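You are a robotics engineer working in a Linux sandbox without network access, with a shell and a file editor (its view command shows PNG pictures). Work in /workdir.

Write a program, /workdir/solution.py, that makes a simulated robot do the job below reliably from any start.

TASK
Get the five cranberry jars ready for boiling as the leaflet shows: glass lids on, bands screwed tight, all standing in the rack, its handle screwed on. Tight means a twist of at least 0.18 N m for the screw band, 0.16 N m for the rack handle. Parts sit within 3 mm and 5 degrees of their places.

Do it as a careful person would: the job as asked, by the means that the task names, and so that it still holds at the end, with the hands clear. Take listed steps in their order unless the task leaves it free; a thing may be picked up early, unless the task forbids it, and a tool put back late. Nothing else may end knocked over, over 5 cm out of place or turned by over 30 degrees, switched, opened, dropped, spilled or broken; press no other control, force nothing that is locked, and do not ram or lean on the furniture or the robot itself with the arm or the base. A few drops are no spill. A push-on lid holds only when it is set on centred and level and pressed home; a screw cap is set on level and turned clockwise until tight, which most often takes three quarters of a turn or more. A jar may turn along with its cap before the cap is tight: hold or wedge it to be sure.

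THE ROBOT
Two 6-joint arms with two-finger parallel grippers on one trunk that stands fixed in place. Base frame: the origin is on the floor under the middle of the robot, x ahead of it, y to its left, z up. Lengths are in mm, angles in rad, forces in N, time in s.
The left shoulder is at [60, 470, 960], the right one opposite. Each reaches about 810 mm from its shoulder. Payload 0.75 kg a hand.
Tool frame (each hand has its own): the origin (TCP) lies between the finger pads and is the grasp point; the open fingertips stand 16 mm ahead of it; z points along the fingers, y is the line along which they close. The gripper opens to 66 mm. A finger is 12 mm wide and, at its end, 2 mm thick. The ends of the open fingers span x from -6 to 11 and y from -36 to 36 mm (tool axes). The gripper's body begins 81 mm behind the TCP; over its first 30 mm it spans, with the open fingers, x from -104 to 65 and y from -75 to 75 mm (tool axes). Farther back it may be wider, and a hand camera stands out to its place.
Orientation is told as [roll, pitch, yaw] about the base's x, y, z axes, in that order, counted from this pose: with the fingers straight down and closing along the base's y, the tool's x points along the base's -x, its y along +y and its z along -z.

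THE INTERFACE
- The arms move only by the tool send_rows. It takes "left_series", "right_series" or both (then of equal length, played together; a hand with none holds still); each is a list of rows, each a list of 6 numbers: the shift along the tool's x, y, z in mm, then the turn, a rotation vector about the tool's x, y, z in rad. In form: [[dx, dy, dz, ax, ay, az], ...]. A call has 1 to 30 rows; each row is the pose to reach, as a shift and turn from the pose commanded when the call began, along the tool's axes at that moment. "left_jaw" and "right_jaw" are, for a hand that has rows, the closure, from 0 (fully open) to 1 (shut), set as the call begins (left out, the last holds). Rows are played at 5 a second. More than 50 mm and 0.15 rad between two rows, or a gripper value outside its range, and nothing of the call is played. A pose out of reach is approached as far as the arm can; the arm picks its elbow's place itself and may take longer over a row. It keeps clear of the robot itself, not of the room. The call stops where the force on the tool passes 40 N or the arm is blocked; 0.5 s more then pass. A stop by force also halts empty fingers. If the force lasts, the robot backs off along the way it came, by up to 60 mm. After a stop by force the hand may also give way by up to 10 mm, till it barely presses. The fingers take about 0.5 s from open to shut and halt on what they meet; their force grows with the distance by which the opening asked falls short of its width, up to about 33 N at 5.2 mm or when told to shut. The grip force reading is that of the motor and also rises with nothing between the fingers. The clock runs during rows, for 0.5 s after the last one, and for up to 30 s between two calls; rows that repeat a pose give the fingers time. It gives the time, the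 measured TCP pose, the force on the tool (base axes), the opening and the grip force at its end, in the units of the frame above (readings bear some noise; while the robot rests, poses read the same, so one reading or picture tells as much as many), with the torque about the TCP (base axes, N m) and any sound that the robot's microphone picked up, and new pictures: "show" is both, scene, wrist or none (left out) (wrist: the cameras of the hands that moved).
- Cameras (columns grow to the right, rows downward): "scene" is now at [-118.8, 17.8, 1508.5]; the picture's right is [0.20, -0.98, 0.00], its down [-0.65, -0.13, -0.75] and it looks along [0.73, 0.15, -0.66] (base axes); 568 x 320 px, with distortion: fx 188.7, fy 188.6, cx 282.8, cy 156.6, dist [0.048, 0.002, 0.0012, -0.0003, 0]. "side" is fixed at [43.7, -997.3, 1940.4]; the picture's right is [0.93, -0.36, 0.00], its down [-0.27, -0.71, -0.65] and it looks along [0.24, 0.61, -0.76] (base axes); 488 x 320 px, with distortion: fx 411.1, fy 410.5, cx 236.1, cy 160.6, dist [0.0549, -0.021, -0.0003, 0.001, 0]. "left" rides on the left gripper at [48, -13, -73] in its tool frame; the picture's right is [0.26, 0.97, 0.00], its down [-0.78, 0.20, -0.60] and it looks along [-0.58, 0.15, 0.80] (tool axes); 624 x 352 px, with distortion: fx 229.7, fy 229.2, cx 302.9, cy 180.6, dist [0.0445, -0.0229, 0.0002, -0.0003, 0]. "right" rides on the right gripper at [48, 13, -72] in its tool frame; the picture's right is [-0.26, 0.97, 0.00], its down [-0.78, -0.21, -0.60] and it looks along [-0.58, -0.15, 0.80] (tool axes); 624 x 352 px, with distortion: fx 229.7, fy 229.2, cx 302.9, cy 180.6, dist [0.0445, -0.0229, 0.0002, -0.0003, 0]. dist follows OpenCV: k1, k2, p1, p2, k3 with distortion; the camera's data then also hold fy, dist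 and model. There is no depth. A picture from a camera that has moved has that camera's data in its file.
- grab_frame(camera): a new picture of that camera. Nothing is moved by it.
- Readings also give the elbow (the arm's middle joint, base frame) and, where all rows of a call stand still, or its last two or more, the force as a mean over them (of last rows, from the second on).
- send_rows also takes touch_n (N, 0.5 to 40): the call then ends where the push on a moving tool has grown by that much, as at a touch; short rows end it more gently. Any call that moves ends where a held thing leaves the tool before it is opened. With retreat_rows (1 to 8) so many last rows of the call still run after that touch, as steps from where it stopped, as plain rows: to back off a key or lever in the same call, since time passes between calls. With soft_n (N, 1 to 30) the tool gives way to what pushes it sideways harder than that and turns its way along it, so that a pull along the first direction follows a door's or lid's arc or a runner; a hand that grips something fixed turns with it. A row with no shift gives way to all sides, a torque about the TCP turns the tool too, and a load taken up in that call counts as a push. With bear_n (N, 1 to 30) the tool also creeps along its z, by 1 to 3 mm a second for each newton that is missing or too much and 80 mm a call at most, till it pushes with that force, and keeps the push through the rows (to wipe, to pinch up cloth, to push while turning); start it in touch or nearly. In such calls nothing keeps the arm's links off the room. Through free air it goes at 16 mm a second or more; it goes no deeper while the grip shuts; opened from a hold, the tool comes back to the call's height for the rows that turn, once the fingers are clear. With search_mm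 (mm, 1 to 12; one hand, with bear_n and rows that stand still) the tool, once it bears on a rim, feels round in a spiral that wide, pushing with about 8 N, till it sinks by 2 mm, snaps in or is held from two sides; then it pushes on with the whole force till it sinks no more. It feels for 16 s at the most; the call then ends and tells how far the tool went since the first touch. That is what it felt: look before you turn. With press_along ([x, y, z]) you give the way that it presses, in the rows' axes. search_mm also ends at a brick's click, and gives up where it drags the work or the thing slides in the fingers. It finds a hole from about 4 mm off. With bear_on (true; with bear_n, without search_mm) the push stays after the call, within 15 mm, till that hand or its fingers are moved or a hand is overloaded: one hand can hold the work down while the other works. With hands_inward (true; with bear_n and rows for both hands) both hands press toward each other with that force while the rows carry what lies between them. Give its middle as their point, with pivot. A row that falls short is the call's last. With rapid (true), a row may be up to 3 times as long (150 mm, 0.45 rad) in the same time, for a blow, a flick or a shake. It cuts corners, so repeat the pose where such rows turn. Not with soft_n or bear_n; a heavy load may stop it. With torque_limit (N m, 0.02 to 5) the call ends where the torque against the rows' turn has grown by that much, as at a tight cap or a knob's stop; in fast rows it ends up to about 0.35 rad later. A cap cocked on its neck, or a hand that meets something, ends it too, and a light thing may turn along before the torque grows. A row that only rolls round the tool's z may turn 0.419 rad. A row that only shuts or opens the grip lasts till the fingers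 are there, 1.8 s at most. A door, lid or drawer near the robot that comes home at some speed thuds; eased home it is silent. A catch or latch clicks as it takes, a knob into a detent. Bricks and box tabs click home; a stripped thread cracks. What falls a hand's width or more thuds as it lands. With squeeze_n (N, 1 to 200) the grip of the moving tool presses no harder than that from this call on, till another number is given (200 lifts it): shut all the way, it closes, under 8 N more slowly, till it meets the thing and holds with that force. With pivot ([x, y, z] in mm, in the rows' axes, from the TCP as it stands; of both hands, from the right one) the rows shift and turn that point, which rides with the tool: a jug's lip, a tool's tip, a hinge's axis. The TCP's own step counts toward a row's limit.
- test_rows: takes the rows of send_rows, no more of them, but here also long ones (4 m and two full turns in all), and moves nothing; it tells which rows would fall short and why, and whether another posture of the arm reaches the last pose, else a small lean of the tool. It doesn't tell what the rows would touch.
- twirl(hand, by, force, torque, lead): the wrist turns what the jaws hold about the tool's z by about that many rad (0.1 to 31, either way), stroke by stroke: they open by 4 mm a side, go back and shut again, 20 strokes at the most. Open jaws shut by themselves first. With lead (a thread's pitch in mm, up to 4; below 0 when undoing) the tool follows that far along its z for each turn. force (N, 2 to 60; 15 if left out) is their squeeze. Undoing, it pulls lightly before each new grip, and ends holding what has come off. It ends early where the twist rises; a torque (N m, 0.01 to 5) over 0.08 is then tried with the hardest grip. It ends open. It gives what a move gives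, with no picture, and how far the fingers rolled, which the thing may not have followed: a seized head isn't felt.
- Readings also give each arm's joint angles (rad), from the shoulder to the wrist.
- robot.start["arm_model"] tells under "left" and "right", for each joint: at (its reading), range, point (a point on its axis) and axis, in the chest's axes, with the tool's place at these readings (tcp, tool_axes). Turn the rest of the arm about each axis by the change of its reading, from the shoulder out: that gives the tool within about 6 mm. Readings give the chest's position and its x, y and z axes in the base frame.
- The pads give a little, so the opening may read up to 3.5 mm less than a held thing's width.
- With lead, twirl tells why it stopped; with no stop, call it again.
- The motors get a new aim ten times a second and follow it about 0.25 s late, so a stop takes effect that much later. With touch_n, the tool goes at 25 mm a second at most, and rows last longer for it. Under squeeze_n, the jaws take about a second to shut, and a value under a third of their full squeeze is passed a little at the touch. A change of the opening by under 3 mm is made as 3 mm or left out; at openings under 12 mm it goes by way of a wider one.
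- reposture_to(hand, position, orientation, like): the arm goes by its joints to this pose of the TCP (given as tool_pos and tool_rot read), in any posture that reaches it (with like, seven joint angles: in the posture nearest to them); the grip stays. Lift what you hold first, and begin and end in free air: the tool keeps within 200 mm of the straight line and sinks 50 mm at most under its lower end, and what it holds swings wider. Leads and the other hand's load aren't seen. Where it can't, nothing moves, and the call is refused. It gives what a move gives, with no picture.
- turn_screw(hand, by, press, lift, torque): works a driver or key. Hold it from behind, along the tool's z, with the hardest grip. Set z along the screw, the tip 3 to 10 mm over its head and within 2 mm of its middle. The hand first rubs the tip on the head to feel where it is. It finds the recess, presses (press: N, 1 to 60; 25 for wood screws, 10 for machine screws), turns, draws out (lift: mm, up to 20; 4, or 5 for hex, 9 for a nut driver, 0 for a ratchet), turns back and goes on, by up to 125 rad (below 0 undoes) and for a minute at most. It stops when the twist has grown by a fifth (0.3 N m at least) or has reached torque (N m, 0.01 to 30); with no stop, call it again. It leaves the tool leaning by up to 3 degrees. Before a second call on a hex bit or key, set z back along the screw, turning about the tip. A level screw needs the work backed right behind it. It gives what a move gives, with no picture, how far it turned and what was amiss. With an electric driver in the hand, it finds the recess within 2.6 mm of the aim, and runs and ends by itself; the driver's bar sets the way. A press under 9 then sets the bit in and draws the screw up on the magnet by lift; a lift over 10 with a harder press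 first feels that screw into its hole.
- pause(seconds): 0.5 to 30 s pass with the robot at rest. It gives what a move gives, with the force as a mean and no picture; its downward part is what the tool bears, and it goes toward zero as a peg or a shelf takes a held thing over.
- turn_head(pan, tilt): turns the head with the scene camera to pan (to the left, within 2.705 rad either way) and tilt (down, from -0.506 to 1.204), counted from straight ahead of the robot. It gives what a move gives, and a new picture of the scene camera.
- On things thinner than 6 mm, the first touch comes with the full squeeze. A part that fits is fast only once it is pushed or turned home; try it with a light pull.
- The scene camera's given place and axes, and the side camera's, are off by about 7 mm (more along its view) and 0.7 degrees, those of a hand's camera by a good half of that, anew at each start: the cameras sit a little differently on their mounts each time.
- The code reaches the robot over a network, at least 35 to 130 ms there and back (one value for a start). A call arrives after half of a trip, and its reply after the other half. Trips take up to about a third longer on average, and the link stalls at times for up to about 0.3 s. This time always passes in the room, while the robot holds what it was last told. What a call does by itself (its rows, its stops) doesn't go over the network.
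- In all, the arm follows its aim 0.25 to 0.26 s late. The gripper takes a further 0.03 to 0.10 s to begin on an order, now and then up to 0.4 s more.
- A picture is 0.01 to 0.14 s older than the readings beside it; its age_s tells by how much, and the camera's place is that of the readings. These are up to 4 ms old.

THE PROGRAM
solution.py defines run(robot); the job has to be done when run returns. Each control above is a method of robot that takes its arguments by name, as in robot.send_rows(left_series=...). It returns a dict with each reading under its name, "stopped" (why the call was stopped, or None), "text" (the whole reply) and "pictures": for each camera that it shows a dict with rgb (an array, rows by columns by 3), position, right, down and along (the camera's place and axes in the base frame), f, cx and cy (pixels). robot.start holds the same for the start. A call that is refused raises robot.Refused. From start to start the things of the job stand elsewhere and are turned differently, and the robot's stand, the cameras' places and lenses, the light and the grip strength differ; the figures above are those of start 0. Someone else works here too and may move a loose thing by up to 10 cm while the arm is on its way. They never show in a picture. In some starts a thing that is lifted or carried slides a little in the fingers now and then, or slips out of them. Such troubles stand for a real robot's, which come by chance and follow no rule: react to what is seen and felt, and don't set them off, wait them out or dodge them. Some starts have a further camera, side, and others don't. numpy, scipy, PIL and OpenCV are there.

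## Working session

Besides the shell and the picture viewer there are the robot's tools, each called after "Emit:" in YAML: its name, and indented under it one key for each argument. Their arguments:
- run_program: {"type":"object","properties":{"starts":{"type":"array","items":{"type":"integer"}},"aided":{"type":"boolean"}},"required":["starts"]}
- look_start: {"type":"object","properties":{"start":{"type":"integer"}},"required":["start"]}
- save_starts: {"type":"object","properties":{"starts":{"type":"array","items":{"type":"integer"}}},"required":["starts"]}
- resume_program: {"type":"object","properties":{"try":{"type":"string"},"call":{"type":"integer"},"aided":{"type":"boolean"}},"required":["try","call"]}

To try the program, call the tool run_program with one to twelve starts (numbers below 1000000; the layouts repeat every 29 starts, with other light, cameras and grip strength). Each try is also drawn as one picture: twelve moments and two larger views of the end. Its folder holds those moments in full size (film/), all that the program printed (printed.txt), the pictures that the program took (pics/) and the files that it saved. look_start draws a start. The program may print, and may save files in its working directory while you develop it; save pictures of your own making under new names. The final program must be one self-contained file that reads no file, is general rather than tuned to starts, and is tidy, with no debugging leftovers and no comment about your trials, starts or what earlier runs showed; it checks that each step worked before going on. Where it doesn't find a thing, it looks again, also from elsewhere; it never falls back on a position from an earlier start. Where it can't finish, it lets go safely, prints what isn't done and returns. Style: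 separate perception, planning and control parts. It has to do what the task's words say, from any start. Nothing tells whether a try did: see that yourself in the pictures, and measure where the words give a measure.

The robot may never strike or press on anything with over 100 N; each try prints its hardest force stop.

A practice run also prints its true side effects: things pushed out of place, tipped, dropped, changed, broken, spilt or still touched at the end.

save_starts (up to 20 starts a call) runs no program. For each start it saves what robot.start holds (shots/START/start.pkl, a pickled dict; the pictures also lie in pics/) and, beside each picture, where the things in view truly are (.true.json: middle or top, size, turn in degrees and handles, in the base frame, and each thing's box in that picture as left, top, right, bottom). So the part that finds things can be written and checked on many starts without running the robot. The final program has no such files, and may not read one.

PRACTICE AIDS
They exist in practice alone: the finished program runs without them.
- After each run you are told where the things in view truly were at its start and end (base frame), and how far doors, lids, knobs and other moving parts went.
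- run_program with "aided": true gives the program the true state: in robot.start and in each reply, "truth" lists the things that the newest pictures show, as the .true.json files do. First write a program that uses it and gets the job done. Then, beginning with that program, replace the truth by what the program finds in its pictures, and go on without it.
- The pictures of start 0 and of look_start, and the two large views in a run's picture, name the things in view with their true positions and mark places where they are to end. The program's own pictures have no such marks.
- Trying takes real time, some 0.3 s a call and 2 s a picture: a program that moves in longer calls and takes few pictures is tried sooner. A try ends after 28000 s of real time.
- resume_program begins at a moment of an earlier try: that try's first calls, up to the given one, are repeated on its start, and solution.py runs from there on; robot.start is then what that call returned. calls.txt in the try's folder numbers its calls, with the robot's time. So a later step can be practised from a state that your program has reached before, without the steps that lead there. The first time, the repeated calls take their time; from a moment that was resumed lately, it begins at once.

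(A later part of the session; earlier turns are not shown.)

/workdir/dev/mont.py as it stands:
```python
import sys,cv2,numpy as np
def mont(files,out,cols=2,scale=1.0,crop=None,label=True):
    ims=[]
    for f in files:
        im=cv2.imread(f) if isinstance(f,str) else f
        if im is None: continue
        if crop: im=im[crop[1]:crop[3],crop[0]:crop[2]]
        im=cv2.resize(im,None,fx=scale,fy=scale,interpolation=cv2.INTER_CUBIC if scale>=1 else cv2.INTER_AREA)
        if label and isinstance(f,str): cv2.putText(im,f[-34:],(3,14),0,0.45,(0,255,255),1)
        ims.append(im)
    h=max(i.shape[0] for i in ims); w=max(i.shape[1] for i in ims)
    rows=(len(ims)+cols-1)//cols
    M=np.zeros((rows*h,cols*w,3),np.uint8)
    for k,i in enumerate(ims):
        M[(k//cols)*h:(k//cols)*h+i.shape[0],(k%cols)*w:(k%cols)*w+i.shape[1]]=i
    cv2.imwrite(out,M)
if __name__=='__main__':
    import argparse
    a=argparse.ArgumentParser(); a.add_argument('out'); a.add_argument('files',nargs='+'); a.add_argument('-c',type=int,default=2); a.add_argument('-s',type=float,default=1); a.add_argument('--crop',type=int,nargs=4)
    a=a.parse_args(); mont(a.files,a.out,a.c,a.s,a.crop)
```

View /workdir/view/a.png

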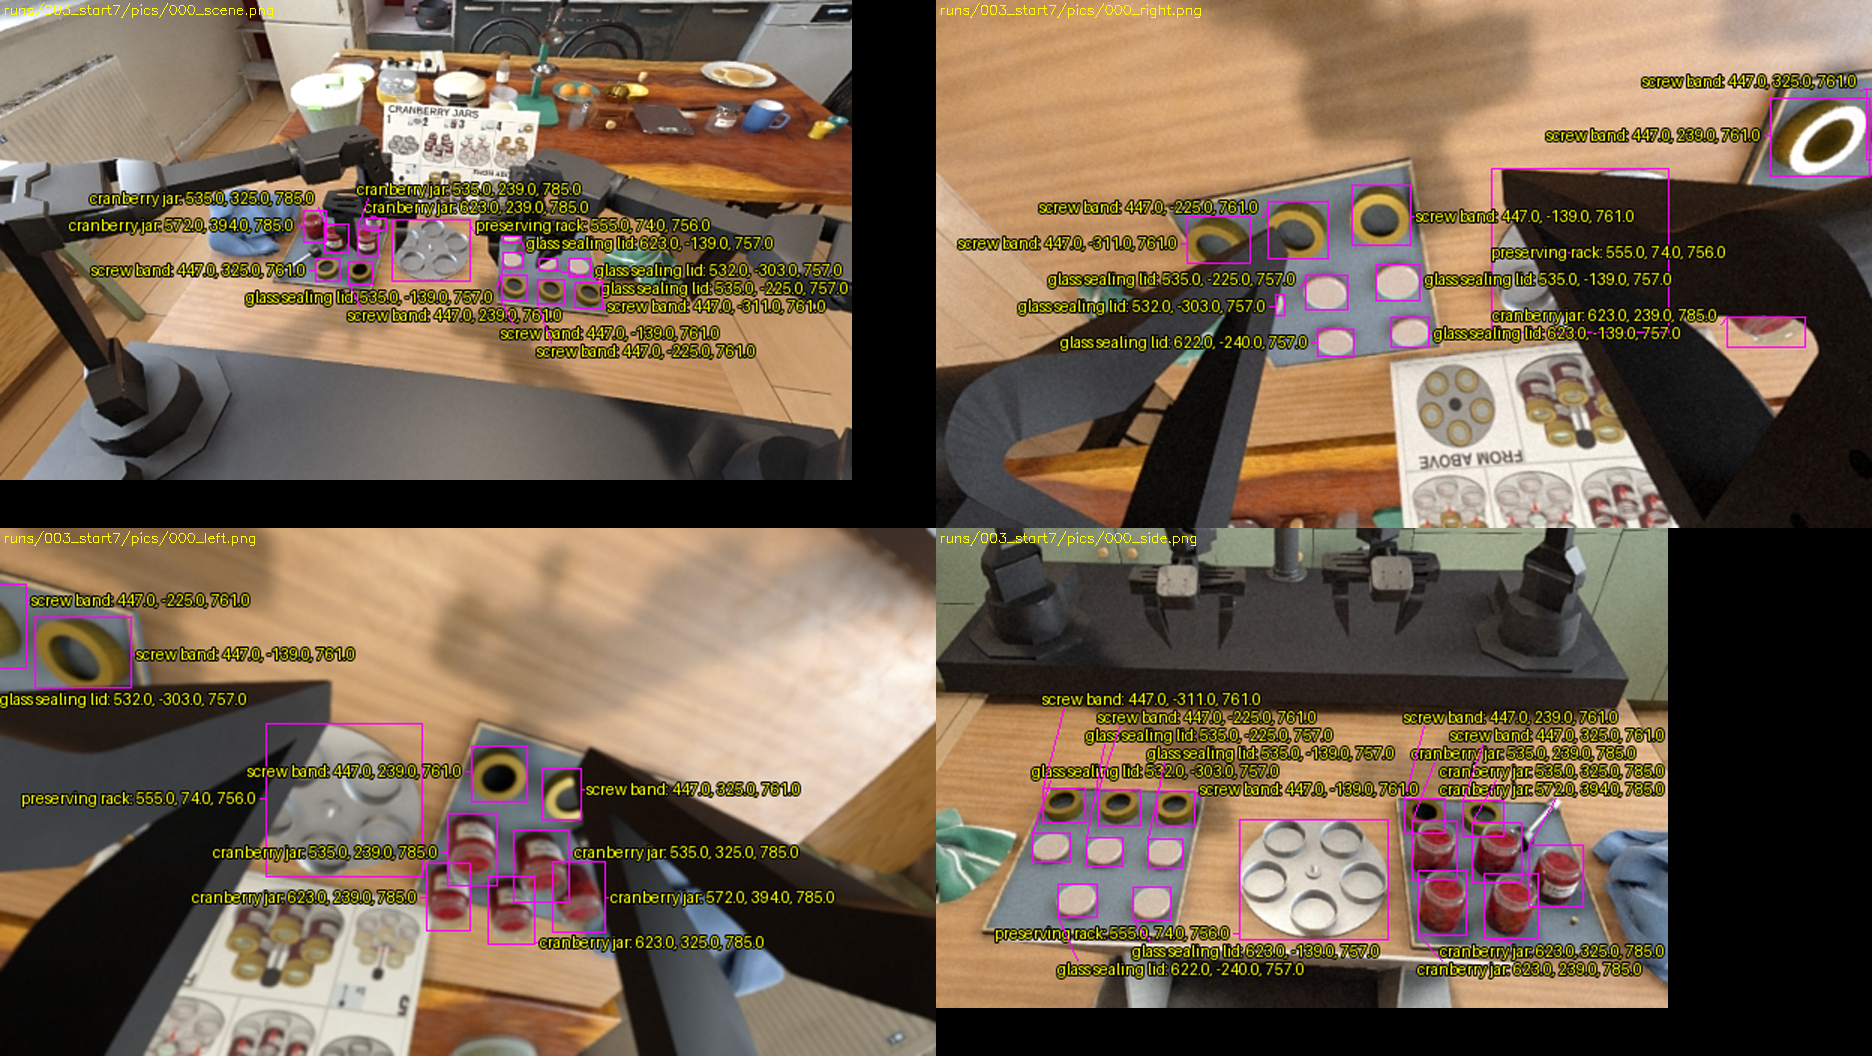

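View /workdir/view/b.png

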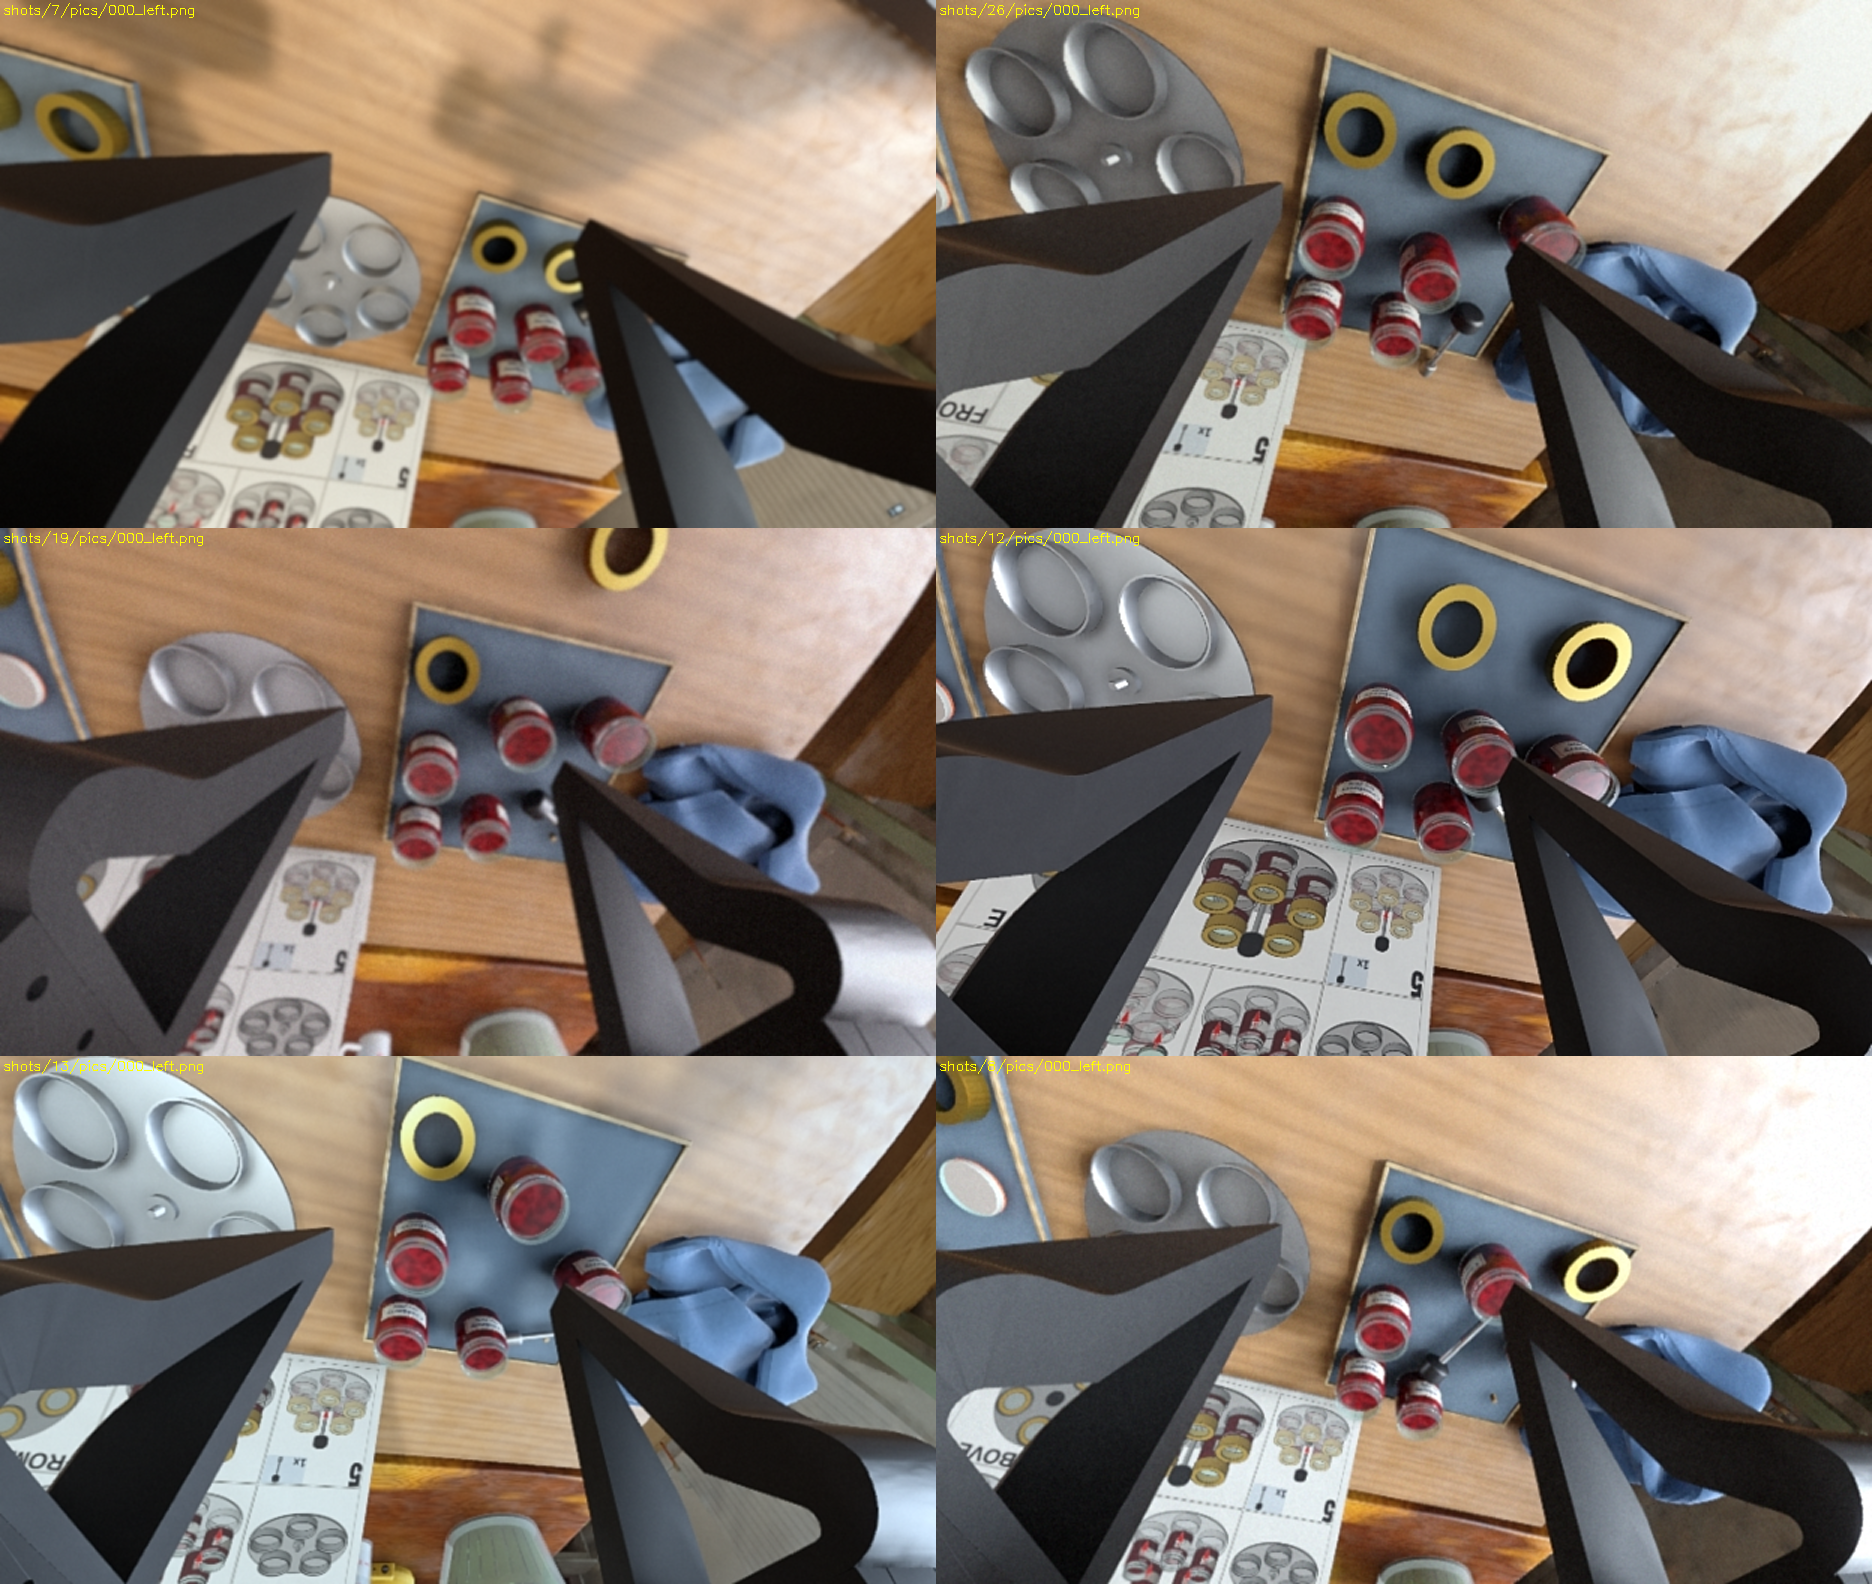

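```bash
cd /workdir
cat > dev/lib0.py <<'E'
import numpy as np, cv2, pickle, time, json
from scipy.spatial.transform import Rotation as Rot
R0=np.diag([-1.,1,-1])
def rv(v): return Rot.from_rotvec(np.asarray(v,float)).as_matrix()
def logR(R): return Rot.from_matrix(R).as_rotvec()
def rpy2R(r): return Rot.from_euler('xyz',r).as_matrix()@R0
def R2rpy(R): return Rot.from_matrix(R@R0).as_euler('xyz')
def down(yaw=0,tilt=0,toward=None):
    """tool down, yawed; tilted so the fingers point toward azimuth 'toward'"""
    R=rv([0,0,yaw])@R0
    if tilt:
        a=yaw if toward is None else toward
        R=rv(np.array([np.sin(a),-np.cos(a),0])*tilt)@R
    return R
class Ex:
    def __init__(s,robot):
        s.r=robot; s.last=robot.start; s.log=[]; s.keep('start',robot.start)
    def keep(s,tag,rep):
        s.last={**s.last,**rep}
        s.log.append((tag,rep))
        return rep
    def pose(s,h): return np.array(s.last[h+'_tool_pos']),rpy2R(s.last[h+'_tool_rot'])
    def rows(s,h,p,R,step=40,ang=0.12,n=None):
        p0,Rc=s.pose(h)
        d=Rc.T@(np.asarray(p,float)-p0); w=logR(Rc.T@R)
        n=n or max(1,int(np.ceil(max(np.linalg.norm(d)/step,np.linalg.norm(w)/ang))))
        return [list(map(float,np.r_[d,w]*(k+1)/n)) for k in range(n)]
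    def send(s,h,rows,tag='',**kw):
        if 'jaw' in kw: kw[h+'_jaw']=kw.pop('jaw')
        t=time.time()
        rep=s.r.send_rows(**{h+'_series':rows},**kw)
        s.keep(tag,rep); s.show(h,tag,rep,time.time()-t); return rep
    def show(s,h,tag,rep,dt=0):
        print(tag,h,'t',rep.get('clock'),'pos',rep[h+'_tool_pos'],'rot',rep[h+'_tool_rot'],'F',rep[h+'_wrist_force'],'T',rep[h+'_wrist_torque'],'w',rep[h+'_grip_width'],rep[h+'_grasp_force'],'stop',rep['stopped'],'(%.1fs)'%dt)
    def go(s,h,p,R,tag='go',step=40,ang=0.12,**kw):
        rows=s.rows(h,p,R,step,ang)
        if len(rows)>30:
            s.send(h,rows[:25],tag); rows=s.rows(h,p,R,step,ang)
        return s.send(h,rows,tag,**kw)
    def pic(s,cam,tag=''):
        t=time.time(); rep=s.r.grab_frame(camera=cam); s.keep(tag,rep); print('pic',cam,tag,'%.1fs'%(time.time()-t)); return rep
    def save(s,name='log.pkl'):
        pickle.dump(s.log,open(name,'wb'))
E
cat > dev/e1.py <<'E'
def run(robot):
    e=Ex(robot)
    print([m for m in dir(robot) if not m.startswith('_')])
    try:
        rep=e.go('left',[250,560,1050],down(0)); print(rep['text'])
        e.go('right',[250,-560,1050],down(0))
        rep=robot.turn_head(pan=0.1,tilt=0.85); e.keep('head',rep); print(rep['text'], rep.keys())
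        for p,R in [([430,430,900],down(0)),([450,420,830],down(0)),([470,430,800],down(0.8,0.5)),([400,325,790],down(0)),([440,239,900],down(0)),([530,239,860],down(0)),
                    ([470,150,900],down(-0.6)),([490,120,830],down(-0.6)),([470,130,800],down(-0.6,0.5)),([560,100,930],down(-0.2,0.7)),([600,180,930],down(0,0.7)),([600,20,930],down(-0.3,0.8))]:
            e.go('left',p,R); rep=e.go('left',p,R,show='wrist')
        print(rep['text'])
        e.go('left',[400,300,1000],down(0))
        e.go('left',[250,560,1050],down(0))
        for p,R in [([450,-230,950],down(0.4)),([480,-280,820],down(0.4)),([500,-290,790],down(0.4,0.5)),([440,-311,800],down(0.))]:
            e.go('right',p,R); rep=e.go('right',p,R,show='wrist')
        e.go('right',[450,-230,950],down(0.4),jaw=0.5,show='wrist')
        e.go('right',[450,-230,950],down(0.4),jaw=1,show='wrist')
        e.pic('side')
    finally:
        e.save()
E
cat dev/lib0.py dev/e1.py > solution.py
```

```text
(no output)
```

Emit:
run_program:
  starts: [7]
  aided: true

```text
start 7: the program ran to its end; ended at 53 s after 40 calls; force stops 0; side effects: none; picture: runs/004_start7/film.png
truly, at the start (base frame, mm): preserving rack middle [555.0, 74.0, 756.0], turned -89.0 degrees; cranberry jar middle [623.0, 325.0, 785.0], turned -90.0 degrees; glass sealing lid middle [623.0, -139.0, 757.0], turned -90.0 degrees; cranberry jar middle [623.0, 239.0, 785.0], turned -90.0 degrees; glass sealing lid middle [622.0, -240.0, 757.0], turned -19.0 degrees; cranberry jar middle [572.0, 394.0, 785.0], turned 96.0 degrees; glass sealing lid middle [532.0, -303.0, 757.0], turned -44.0 degrees; cranberry jar middle [535.0, 325.0, 785.0], turned -90.0 degrees; glass sealing lid middle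 [535.0, -139.0, 757.0], turned -90.0 degrees; cranberry jar middle [535.0, 239.0, 785.0], turned -90.0 degrees; glass sealing lid middle [535.0, -225.0, 757.0], turned -90.0 degrees; screw band middle [447.0, 325.0, 761.0], turned -90.0 degrees; screw band middle [447.0, 239.0, 761.0], turned -90.0 degrees; screw band middle [447.0, -139.0, 761.0], turned -90.0 degrees; screw band middle [447.0, -225.0, 761.0], turned -90.0 degrees; screw band middle [447.0, -311.0, 761.0], turned -90.0 degrees
truly, at the end (base frame, mm): preserving rack middle [555.0, 74.0, 756.0], turned -89.0 degrees; cranberry jar middle [623.0, 325.0, 785.0], turned -90.0 degrees; glass sealing lid middle [623.0, -139.0, 757.0], turned -90.0 degrees; cranberry jar middle [623.0, 239.0, 785.0], turned -90.0 degrees; glass sealing lid middle [622.0, -240.0, 757.0], turned -19.0 degrees; cranberry jar middle [572.0, 394.0, 785.0], turned 96.0 degrees; glass sealing lid middle [532.0, -303.0, 757.0], turned -44.0 degrees; cranberry jar middle [535.0, 325.0, 785.0], turned -90.0 degrees; glass sealing lid middle [535.0, -139.0, 757.0], turned -90.0 degrees; cranberry jar middle [535.0, 239.0, 785.0], turned -90.0 degrees; glass sealing lid middle [535.0, -225.0, 757.0], turned -90.0 degrees; screw band middle [442.0, 305.0, 761.0], turned -75.0 degrees; screw band middle [447.0, 239.0, 761.0], turned -90.0 degrees; screw band middle [447.0, -139.0, 761.0], turned -90.0 degrees; screw band middle [447.0, -225.0, 761.0], turned -90.0 degrees; screw band middle [447.0, -311.0, 761.0], turned -90.0 degrees
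k: 35.0
left_tool_pos: [600.0, 19.2, 929.3]
left_tool_rot: [0.002, -0.805, -0.306]
left_wrist_force: [-7.4, 8.4, 0.4]
left_wrist_torque: [-0.01, -0.06, 0.02]
left_grip_width: 65.9
left_grasp_force: 0.1
left_joint angles: [0.792, 0.918, 0.0, 0.744, -0.492, 0.801, 0.709]
left_elbow: [252.9, 274.8, 1095.0]
right_tool_pos: [246.8, -558.9, 1045.0]
right_tool_rot: [0.023, -0.002, -0.005]
right_wrist_force: [-1.1, 0.5, -0.3]
right_wrist_torque: [-0.05, -0.01, -0.05]
right_grip_width: 65.9
right_grasp_force: 0.1
right_joint angles: [-0.464, -0.499, 0.0, 2.094, 0.021, 1.555, -0.461]
right_elbow: [-22.0, -429.0, 1252.0]
left joints allow a turn about the tool's z of: [3.665, -2.269]
chest position: [0.1, -0.1, 959.8]
chest axes: [[1.0, 0.0, 0.0], [0.0, 1.0, 0.0], [0.0, 0.0, 1.0]]
head pan, tilt: [0.099, 0.852]
go left t 37.3 pos [405.6, 299.8, 994.9] rot [-0.005, -0.004, 0.002] F [4.8, -1.8, 0.9] T [0.02, -0.06, 0.04] w 65.9 0.1 stop None (3.5s)
go left t 39.5 pos [247.3, 562.6, 1048.0] rot [-0.017, -0.005, 0.002] F [3.4, 0.9, 0.0] T [0.08, -0.03, 0.06] w 65.9 0.2 stop None (2.6s)
go right t 42.2 pos [447.4, -232.3, 947.2] rot [-0.011, 0.012, 0.403] F [-4.0, -3.3, -2.0] T [0.04, -0.04, 0.0] w 65.9 0.0 stop None (3.1s)
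go right t 42.9 pos [449.7, -229.2, 950.0] rot [-0.004, 0.003, 0.401] F [-5.5, -3.4, -0.7] T [-0.05, 0.0, -0.07] w 65.9 0.0 stop None (3.0s)
go right t 44.3 pos [486.0, -278.5, 826.6] rot [0.003, -0.011, 0.398] F [1.0, 0.1, 2.0] T [-0.06, 0.06, -0.05] w 65.9 0.1 stop None (1.6s)
go right t 45.1 pos [482.0, -279.8, 819.3] rot [0.004, -0.004, 0.4] F [-0.2, -0.2, 1.7] T [0.02, -0.03, -0.03] w 65.9 0.0 stop None (2.3s)
go right t 46.7 pos [494.8, -287.9, 780.5] rot [0.002, -0.475, 0.405] F [4.5, 2.1, -3.2] T [0.0, 0.05, 0.0] w 65.9 0.1 stop None (2.0s)
go right t 47.5 pos [499.3, -291.1, 787.2] rot [-0.005, -0.497, 0.405] F [2.6, 2.3, -3.5] T [-0.01, 0.03, -0.02] w 65.9 0.1 stop None (2.5s)
go right t 49.4 pos [438.5, -311.3, 802.9] rot [0.008, -0.009, 0.005] F [-1.3, -1.2, -0.9] T [-0.01, 0.0, 0.03] w 65.9 0.1 stop None (3.0s)
go right t 50.1 pos [441.6, -310.8, 804.8] rot [0.003, -0.007, 0.002] F [-3.5, -2.0, 1.3] T [0.09, -0.08, 0.03] w 65.9 0.1 stop None (2.3s)
go right t 51.7 pos [451.7, -235.1, 939.2] rot [-0.007, 0.021, 0.377] F [-1.3, -0.9, -1.8] T [-0.03, 0.02, -0.08] w 33.1 0.0 stop None (3.3s)
go right t 52.5 pos [449.8, -229.4, 948.2] rot [-0.004, 0.005, 0.398] F [1.0, 1.1, -1.2] T [0.01, 0.08, -0.08] w 0.0 19.6 stop None (2.2s)
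pic side  1.1s
```

```bash
cd /workdir; ls runs/004_start7 runs/004_start7/pics | grep -v json | tr '\n' ' '; head -c 5500 runs/004_start7/printed.txt; head -5 runs/004_start7/calls.txt; P=runs/004_start7/pics; python3 dev/mont.py view/a.png $(ls $P/*_left.png | sed -n 2,7p) -c 2 -s 1.5;  python3 dev/mont.py view/b.png $(ls $P/*_left.png | sed -n 8,13p) -c 2 -s 1.5
```

```text
runs/004_start7: calls.txt film film.png log.pkl pics printed.txt solution.py  runs/004_start7/pics: 000_left.png 000_right.png 000_scene.png 000_side.png 004_scene.png 006_left.png 008_left.png 011_left.png 013_left.png 016_left.png 018_left.png 020_left.png 023_left.png 025_left.png 028_left.png 030_left.png 032_left.png 038_right.png 040_right.png 042_right.png 045_right.png 046_right.png 047_right.png 048_side.png ['Refused', 'start']
go left t 2.8 pos [248.6, 557.7, 1043.6] rot [-0.019, 0.007, 0.002] F [-1.7, -1.3, -2.9] T [0.03, -0.09, 0.05] w 65.9 0.1 stop None (2.8s)
clock: 2.8
left_tool_pos: [248.6, 557.7, 1043.6]
left_tool_rot: [-0.019, 0.007, 0.002]
left_wrist_force: [-1.7, -1.3, -2.9]
left_wrist_torque: [0.03, -0.09, 0.05]
left_grip_width: 65.9
left_grasp_force: 0.1
left_joint angles: [-0.45, -0.49, 0.0, 2.093, 0.014, 1.555, -0.449]
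left_elbow: [-19.9, 430.8, 1253.1]
right_tool_pos: [334.3, -111.5, 989.8]
right_tool_rot: [-0.017, 0.014, 0.005]
right_wrist_force: [1.7, 0.4, 0.2]
right_wrist_torque: [-0.01, 0.02, 0.02]
right_grip_width: 65.9
right_grasp_force: 0.1
right_joint angles: [0.918, 0.346, 0.0, 1.335, 0.0, 1.484, 0.911]
right_elbow: [155.9, -344.9, 1221.9]
left joints allow a turn about the tool's z of: [2.443, -3.491]
chest position: [0.1, -0.1, 959.8]
chest axes: [[1.0, 0.0, 0.0], [0.0, 1.0, 0.0], [0.0, 0.0, 1.0]]
head pan, tilt: [0.119, 0.799]
go right t 5.7 pos [245.4, -557.9, 1042.7] rot [0.023, 0.003, -0.005] F [-2.0, 0.6, -1.3] T [-0.05, -0.05, -0.08] w 65.9 0.1 stop None (3.0s)
clock: 6.8
left_tool_pos: [249.3, 558.2, 1044.3]
left_tool_rot: [-0.021, 0.005, -0.002]
left_wrist_force: [-1.5, -1.7, -2.2]
left_wrist_torque: [0.01, -0.02, 0.03]
left_grip_width: 65.9
left_grasp_force: 0.0
left_joint angles: [-0.45, -0.489, 0.0, 2.089, 0.016, 1.557, -0.454]
left_elbow: [-20.0, 432.2, 1253.1]
right_tool_pos: [245.6, -557.9, 1042.9]
right_tool_rot: [0.024, 0.003, -0.005]
right_wrist_force: [-2.1, 1.2, -2.4]
right_wrist_torque: [-0.08, -0.02, -0.07]
right_grip_width: 65.9
right_grasp_force: 0.0
right_joint angles: [-0.463, -0.501, 0.0, 2.103, 0.019, 1.555, -0.459]
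right_elbow: [-22.0, -429.0, 1252.0]
chest position: [0.1, -0.1, 959.8]
chest axes: [[1.0, 0.0, 0.0], [0.0, 1.0, 0.0], [0.0, 0.0, 1.0]]
head pan, tilt: [0.099, 0.852] dict_keys(['stopped', 'text', 'clock', 'left_tool_pos', 'left_tool_rot', 'left_wrist_force', 'left_wrist_torque', 'left_grip_width', 'left_grasp_force', 'left_joint angles', 'left_elbow', 'right_tool_pos', 'right_tool_rot', 'right_wrist_force', 'right_wrist_torque', 'right_grip_width', 'right_grasp_force', 'right_joint angles', 'right_elbow', 'chest position', 'chest axes', 'head pan, tilt', 'truth', 'pictures'])
go left t 8.8 pos [429.0, 433.9, 903.0] rot [0.007, 0.007, 0.002] F [-4.0, 0.7, 0.3] T [-0.01, 0.06, -0.04] w 65.9 0.1 stop None (2.7s)
go left t 9.6 pos [432.8, 431.4, 901.4] rot [0.003, -0.005, 0.004] F [-1.7, 0.4, 0.5] T [0.08, 0.02, -0.09] w 65.9 0.0 stop None (2.7s)
go left t 10.5 pos [451.1, 420.1, 831.5] rot [-0.002, -0.004, -0.007] F [-2.5, 1.3, 0.5] T [0.04, 0.04, -0.1] w 65.9 0.1 stop None (1.4s)
go left t 11.4 pos [452.2, 419.2, 830.1] rot [-0.004, -0.009, 0.003] F [0.5, 1.3, 1.4] T [0.02, 0.01, -0.08] w 65.9 0.1 stop None (2.6s)
go left t 13.8 pos [470.2, 429.9, 800.9] rot [-0.005, -0.499, 0.808] F [-0.1, 0.9, 1.4] T [-0.06, 0.02, -0.05] w 65.9 0.1 stop None (3.0s)
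go left t 14.6 pos [469.2, 429.4, 799.1] rot [0.001, -0.497, 0.803] F [-1.1, -0.3, 1.1] T [-0.04, -0.06, -0.01] w 65.9 0.0 stop None (4.0s)
go left t 16.7 pos [394.5, 327.5, 786.9] rot [0.015, 0.005, 0.0] F [-4.4, 2.3, 1.9] T [0.0, -0.05, 0.0] w 65.9 0.0 stop None (3.9s)
go left t 17.5 pos [398.3, 322.6, 790.0] rot [-0.002, 0.002, -0.007] F [-4.0, 1.9, 1.1] T [-0.01, -0.06, 0.02] w 65.9 0.0 stop None (2.4s)
go left t 18.8 pos [441.2, 242.3, 898.6] rot [0.004, 0.005, -0.005] F [-4.3, 2.1, 0.1] T [0.0, 0.01, -0.05] w 65.9 0.0 stop None (1.9s)
go left t 19.6 pos [441.1, 239.6, 899.8] rot [0.002, 0.0, 0.007] F [-1.6, 1.7, 0.9] T [-0.01, 0.04, -0.07] w 65.9 0.0 stop None (3.1s)
go left t 20.8 pos [526.6, 237.4, 860.2] rot [0.0, 0.002, 0.0] F [-5.4, 2.7, 0.1] T [0.02, -0.03, 0.07] w 65.9 0.1 stop None (1.6s)
go left t 21.5 pos [530.9, 236.4, 860.1] rot [-0.002, 0.001, -0.003] F [-7.1, 3.2, -0.2] T [0.05, -0.05, 0.03] w 65.9 0.0 stop None (2.4s)
go left t 23.1 pos [469.9, 153.3, 885.4] rot [0.005, 0.024, -0.592] F [0.0, -0.3, -3.6] T [-0.07, -0.03, 0.07] w 65.9 0.1 stop None (2.1s)
go left t 23.9 pos [471.5, 152.0, 899.1] rot [0.003, 0.002, -0.6] F [-0.2, 0.4, -1.6] T [-0.01, -0.06, 0.09] w 65.9 0.2 stop None (2.5s)
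go left t 24.9 pos [492.2, 119.6, 847.1] rot [0.003, -0.017, -0.613] F [-6.5, 6.0, 0.2] T [0.05, 0.06, -0.07] w 65.9 0.1 stop None (1.8s)
go left t 25.6 pos [493.8, 117.4, 834.3] rot [-0.002, -0.019, -0.602] F [-0.4, 2.2, 1.3] T [0.02, 0.0, -0.08] w 65.9 0.0 stop None (2.3s)
go left t 27.2 pos [468.5, 130.1, 786.7] rot [-0.004, -0.474, -0.586] F [4.7, -2.9, -3.0] T [0.02, 0.03, -0.05] w 65.9 0.1 stop None (2.0s)
go left t 27.9 pos [469.0, 129.0, 800.3] rot [0.002, -0.506, -0.602] F [4.3, -4.3, -2.0] T [0.05, 0.03, 0.01] w 65.9 0.1 stop None (2.9s)
go left t 29.5 pos [557.2, 103.0, 936.0] rot [-0.002, -0.707, -0.203] F [-4.6, 4.6, -0.4] T [-0.02, 0.01, -0.03] w 65.9 0.0 stop None (2.0s)
go left t 30.4 pos [560.9, 100.1, 930.7] rot [0.005, -0.703, -0.203] F [-5.0, 4.4, -0.8] T [-0.02, -0.02, -0.06] w 65.9 0.0 stop None (3.2s)
go left t 31.8 pos [599.8, 176.2, 921.7] rot [0.0, -0.688, 0.0] F [4.5, -4.2, -1.1] T [0.03, -0.04, -0.03] w 65.9 0.0 stop None (1.8s)
go left t 32.5 pos [599.1, 177.1, 927.4] rot [-0.005, -0.693, 0.002] F [6.5, -5.5, -0.8] T [0.01, 0.05, 0.08] w 65.9 0.1 stop None (2.8s)
go left t 34.1 pos [598.2, 23.0, 943.2] rot [0.007, -0.81, -0.3] F [-5.1, 4.4, 0.0] T [0.0, 0.09, 0.04] w 65.9 0.1 stop None (1.9s)
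go left t 35.0 pos [600.0, 19.2, 929.3] rot [0.002, -0.805, -0.301 2.8 s send_rows
2 5.7 s send_rows
3 6.8 s turn_head
4 8.8 s send_rows
5 9.6 s send_rows
```

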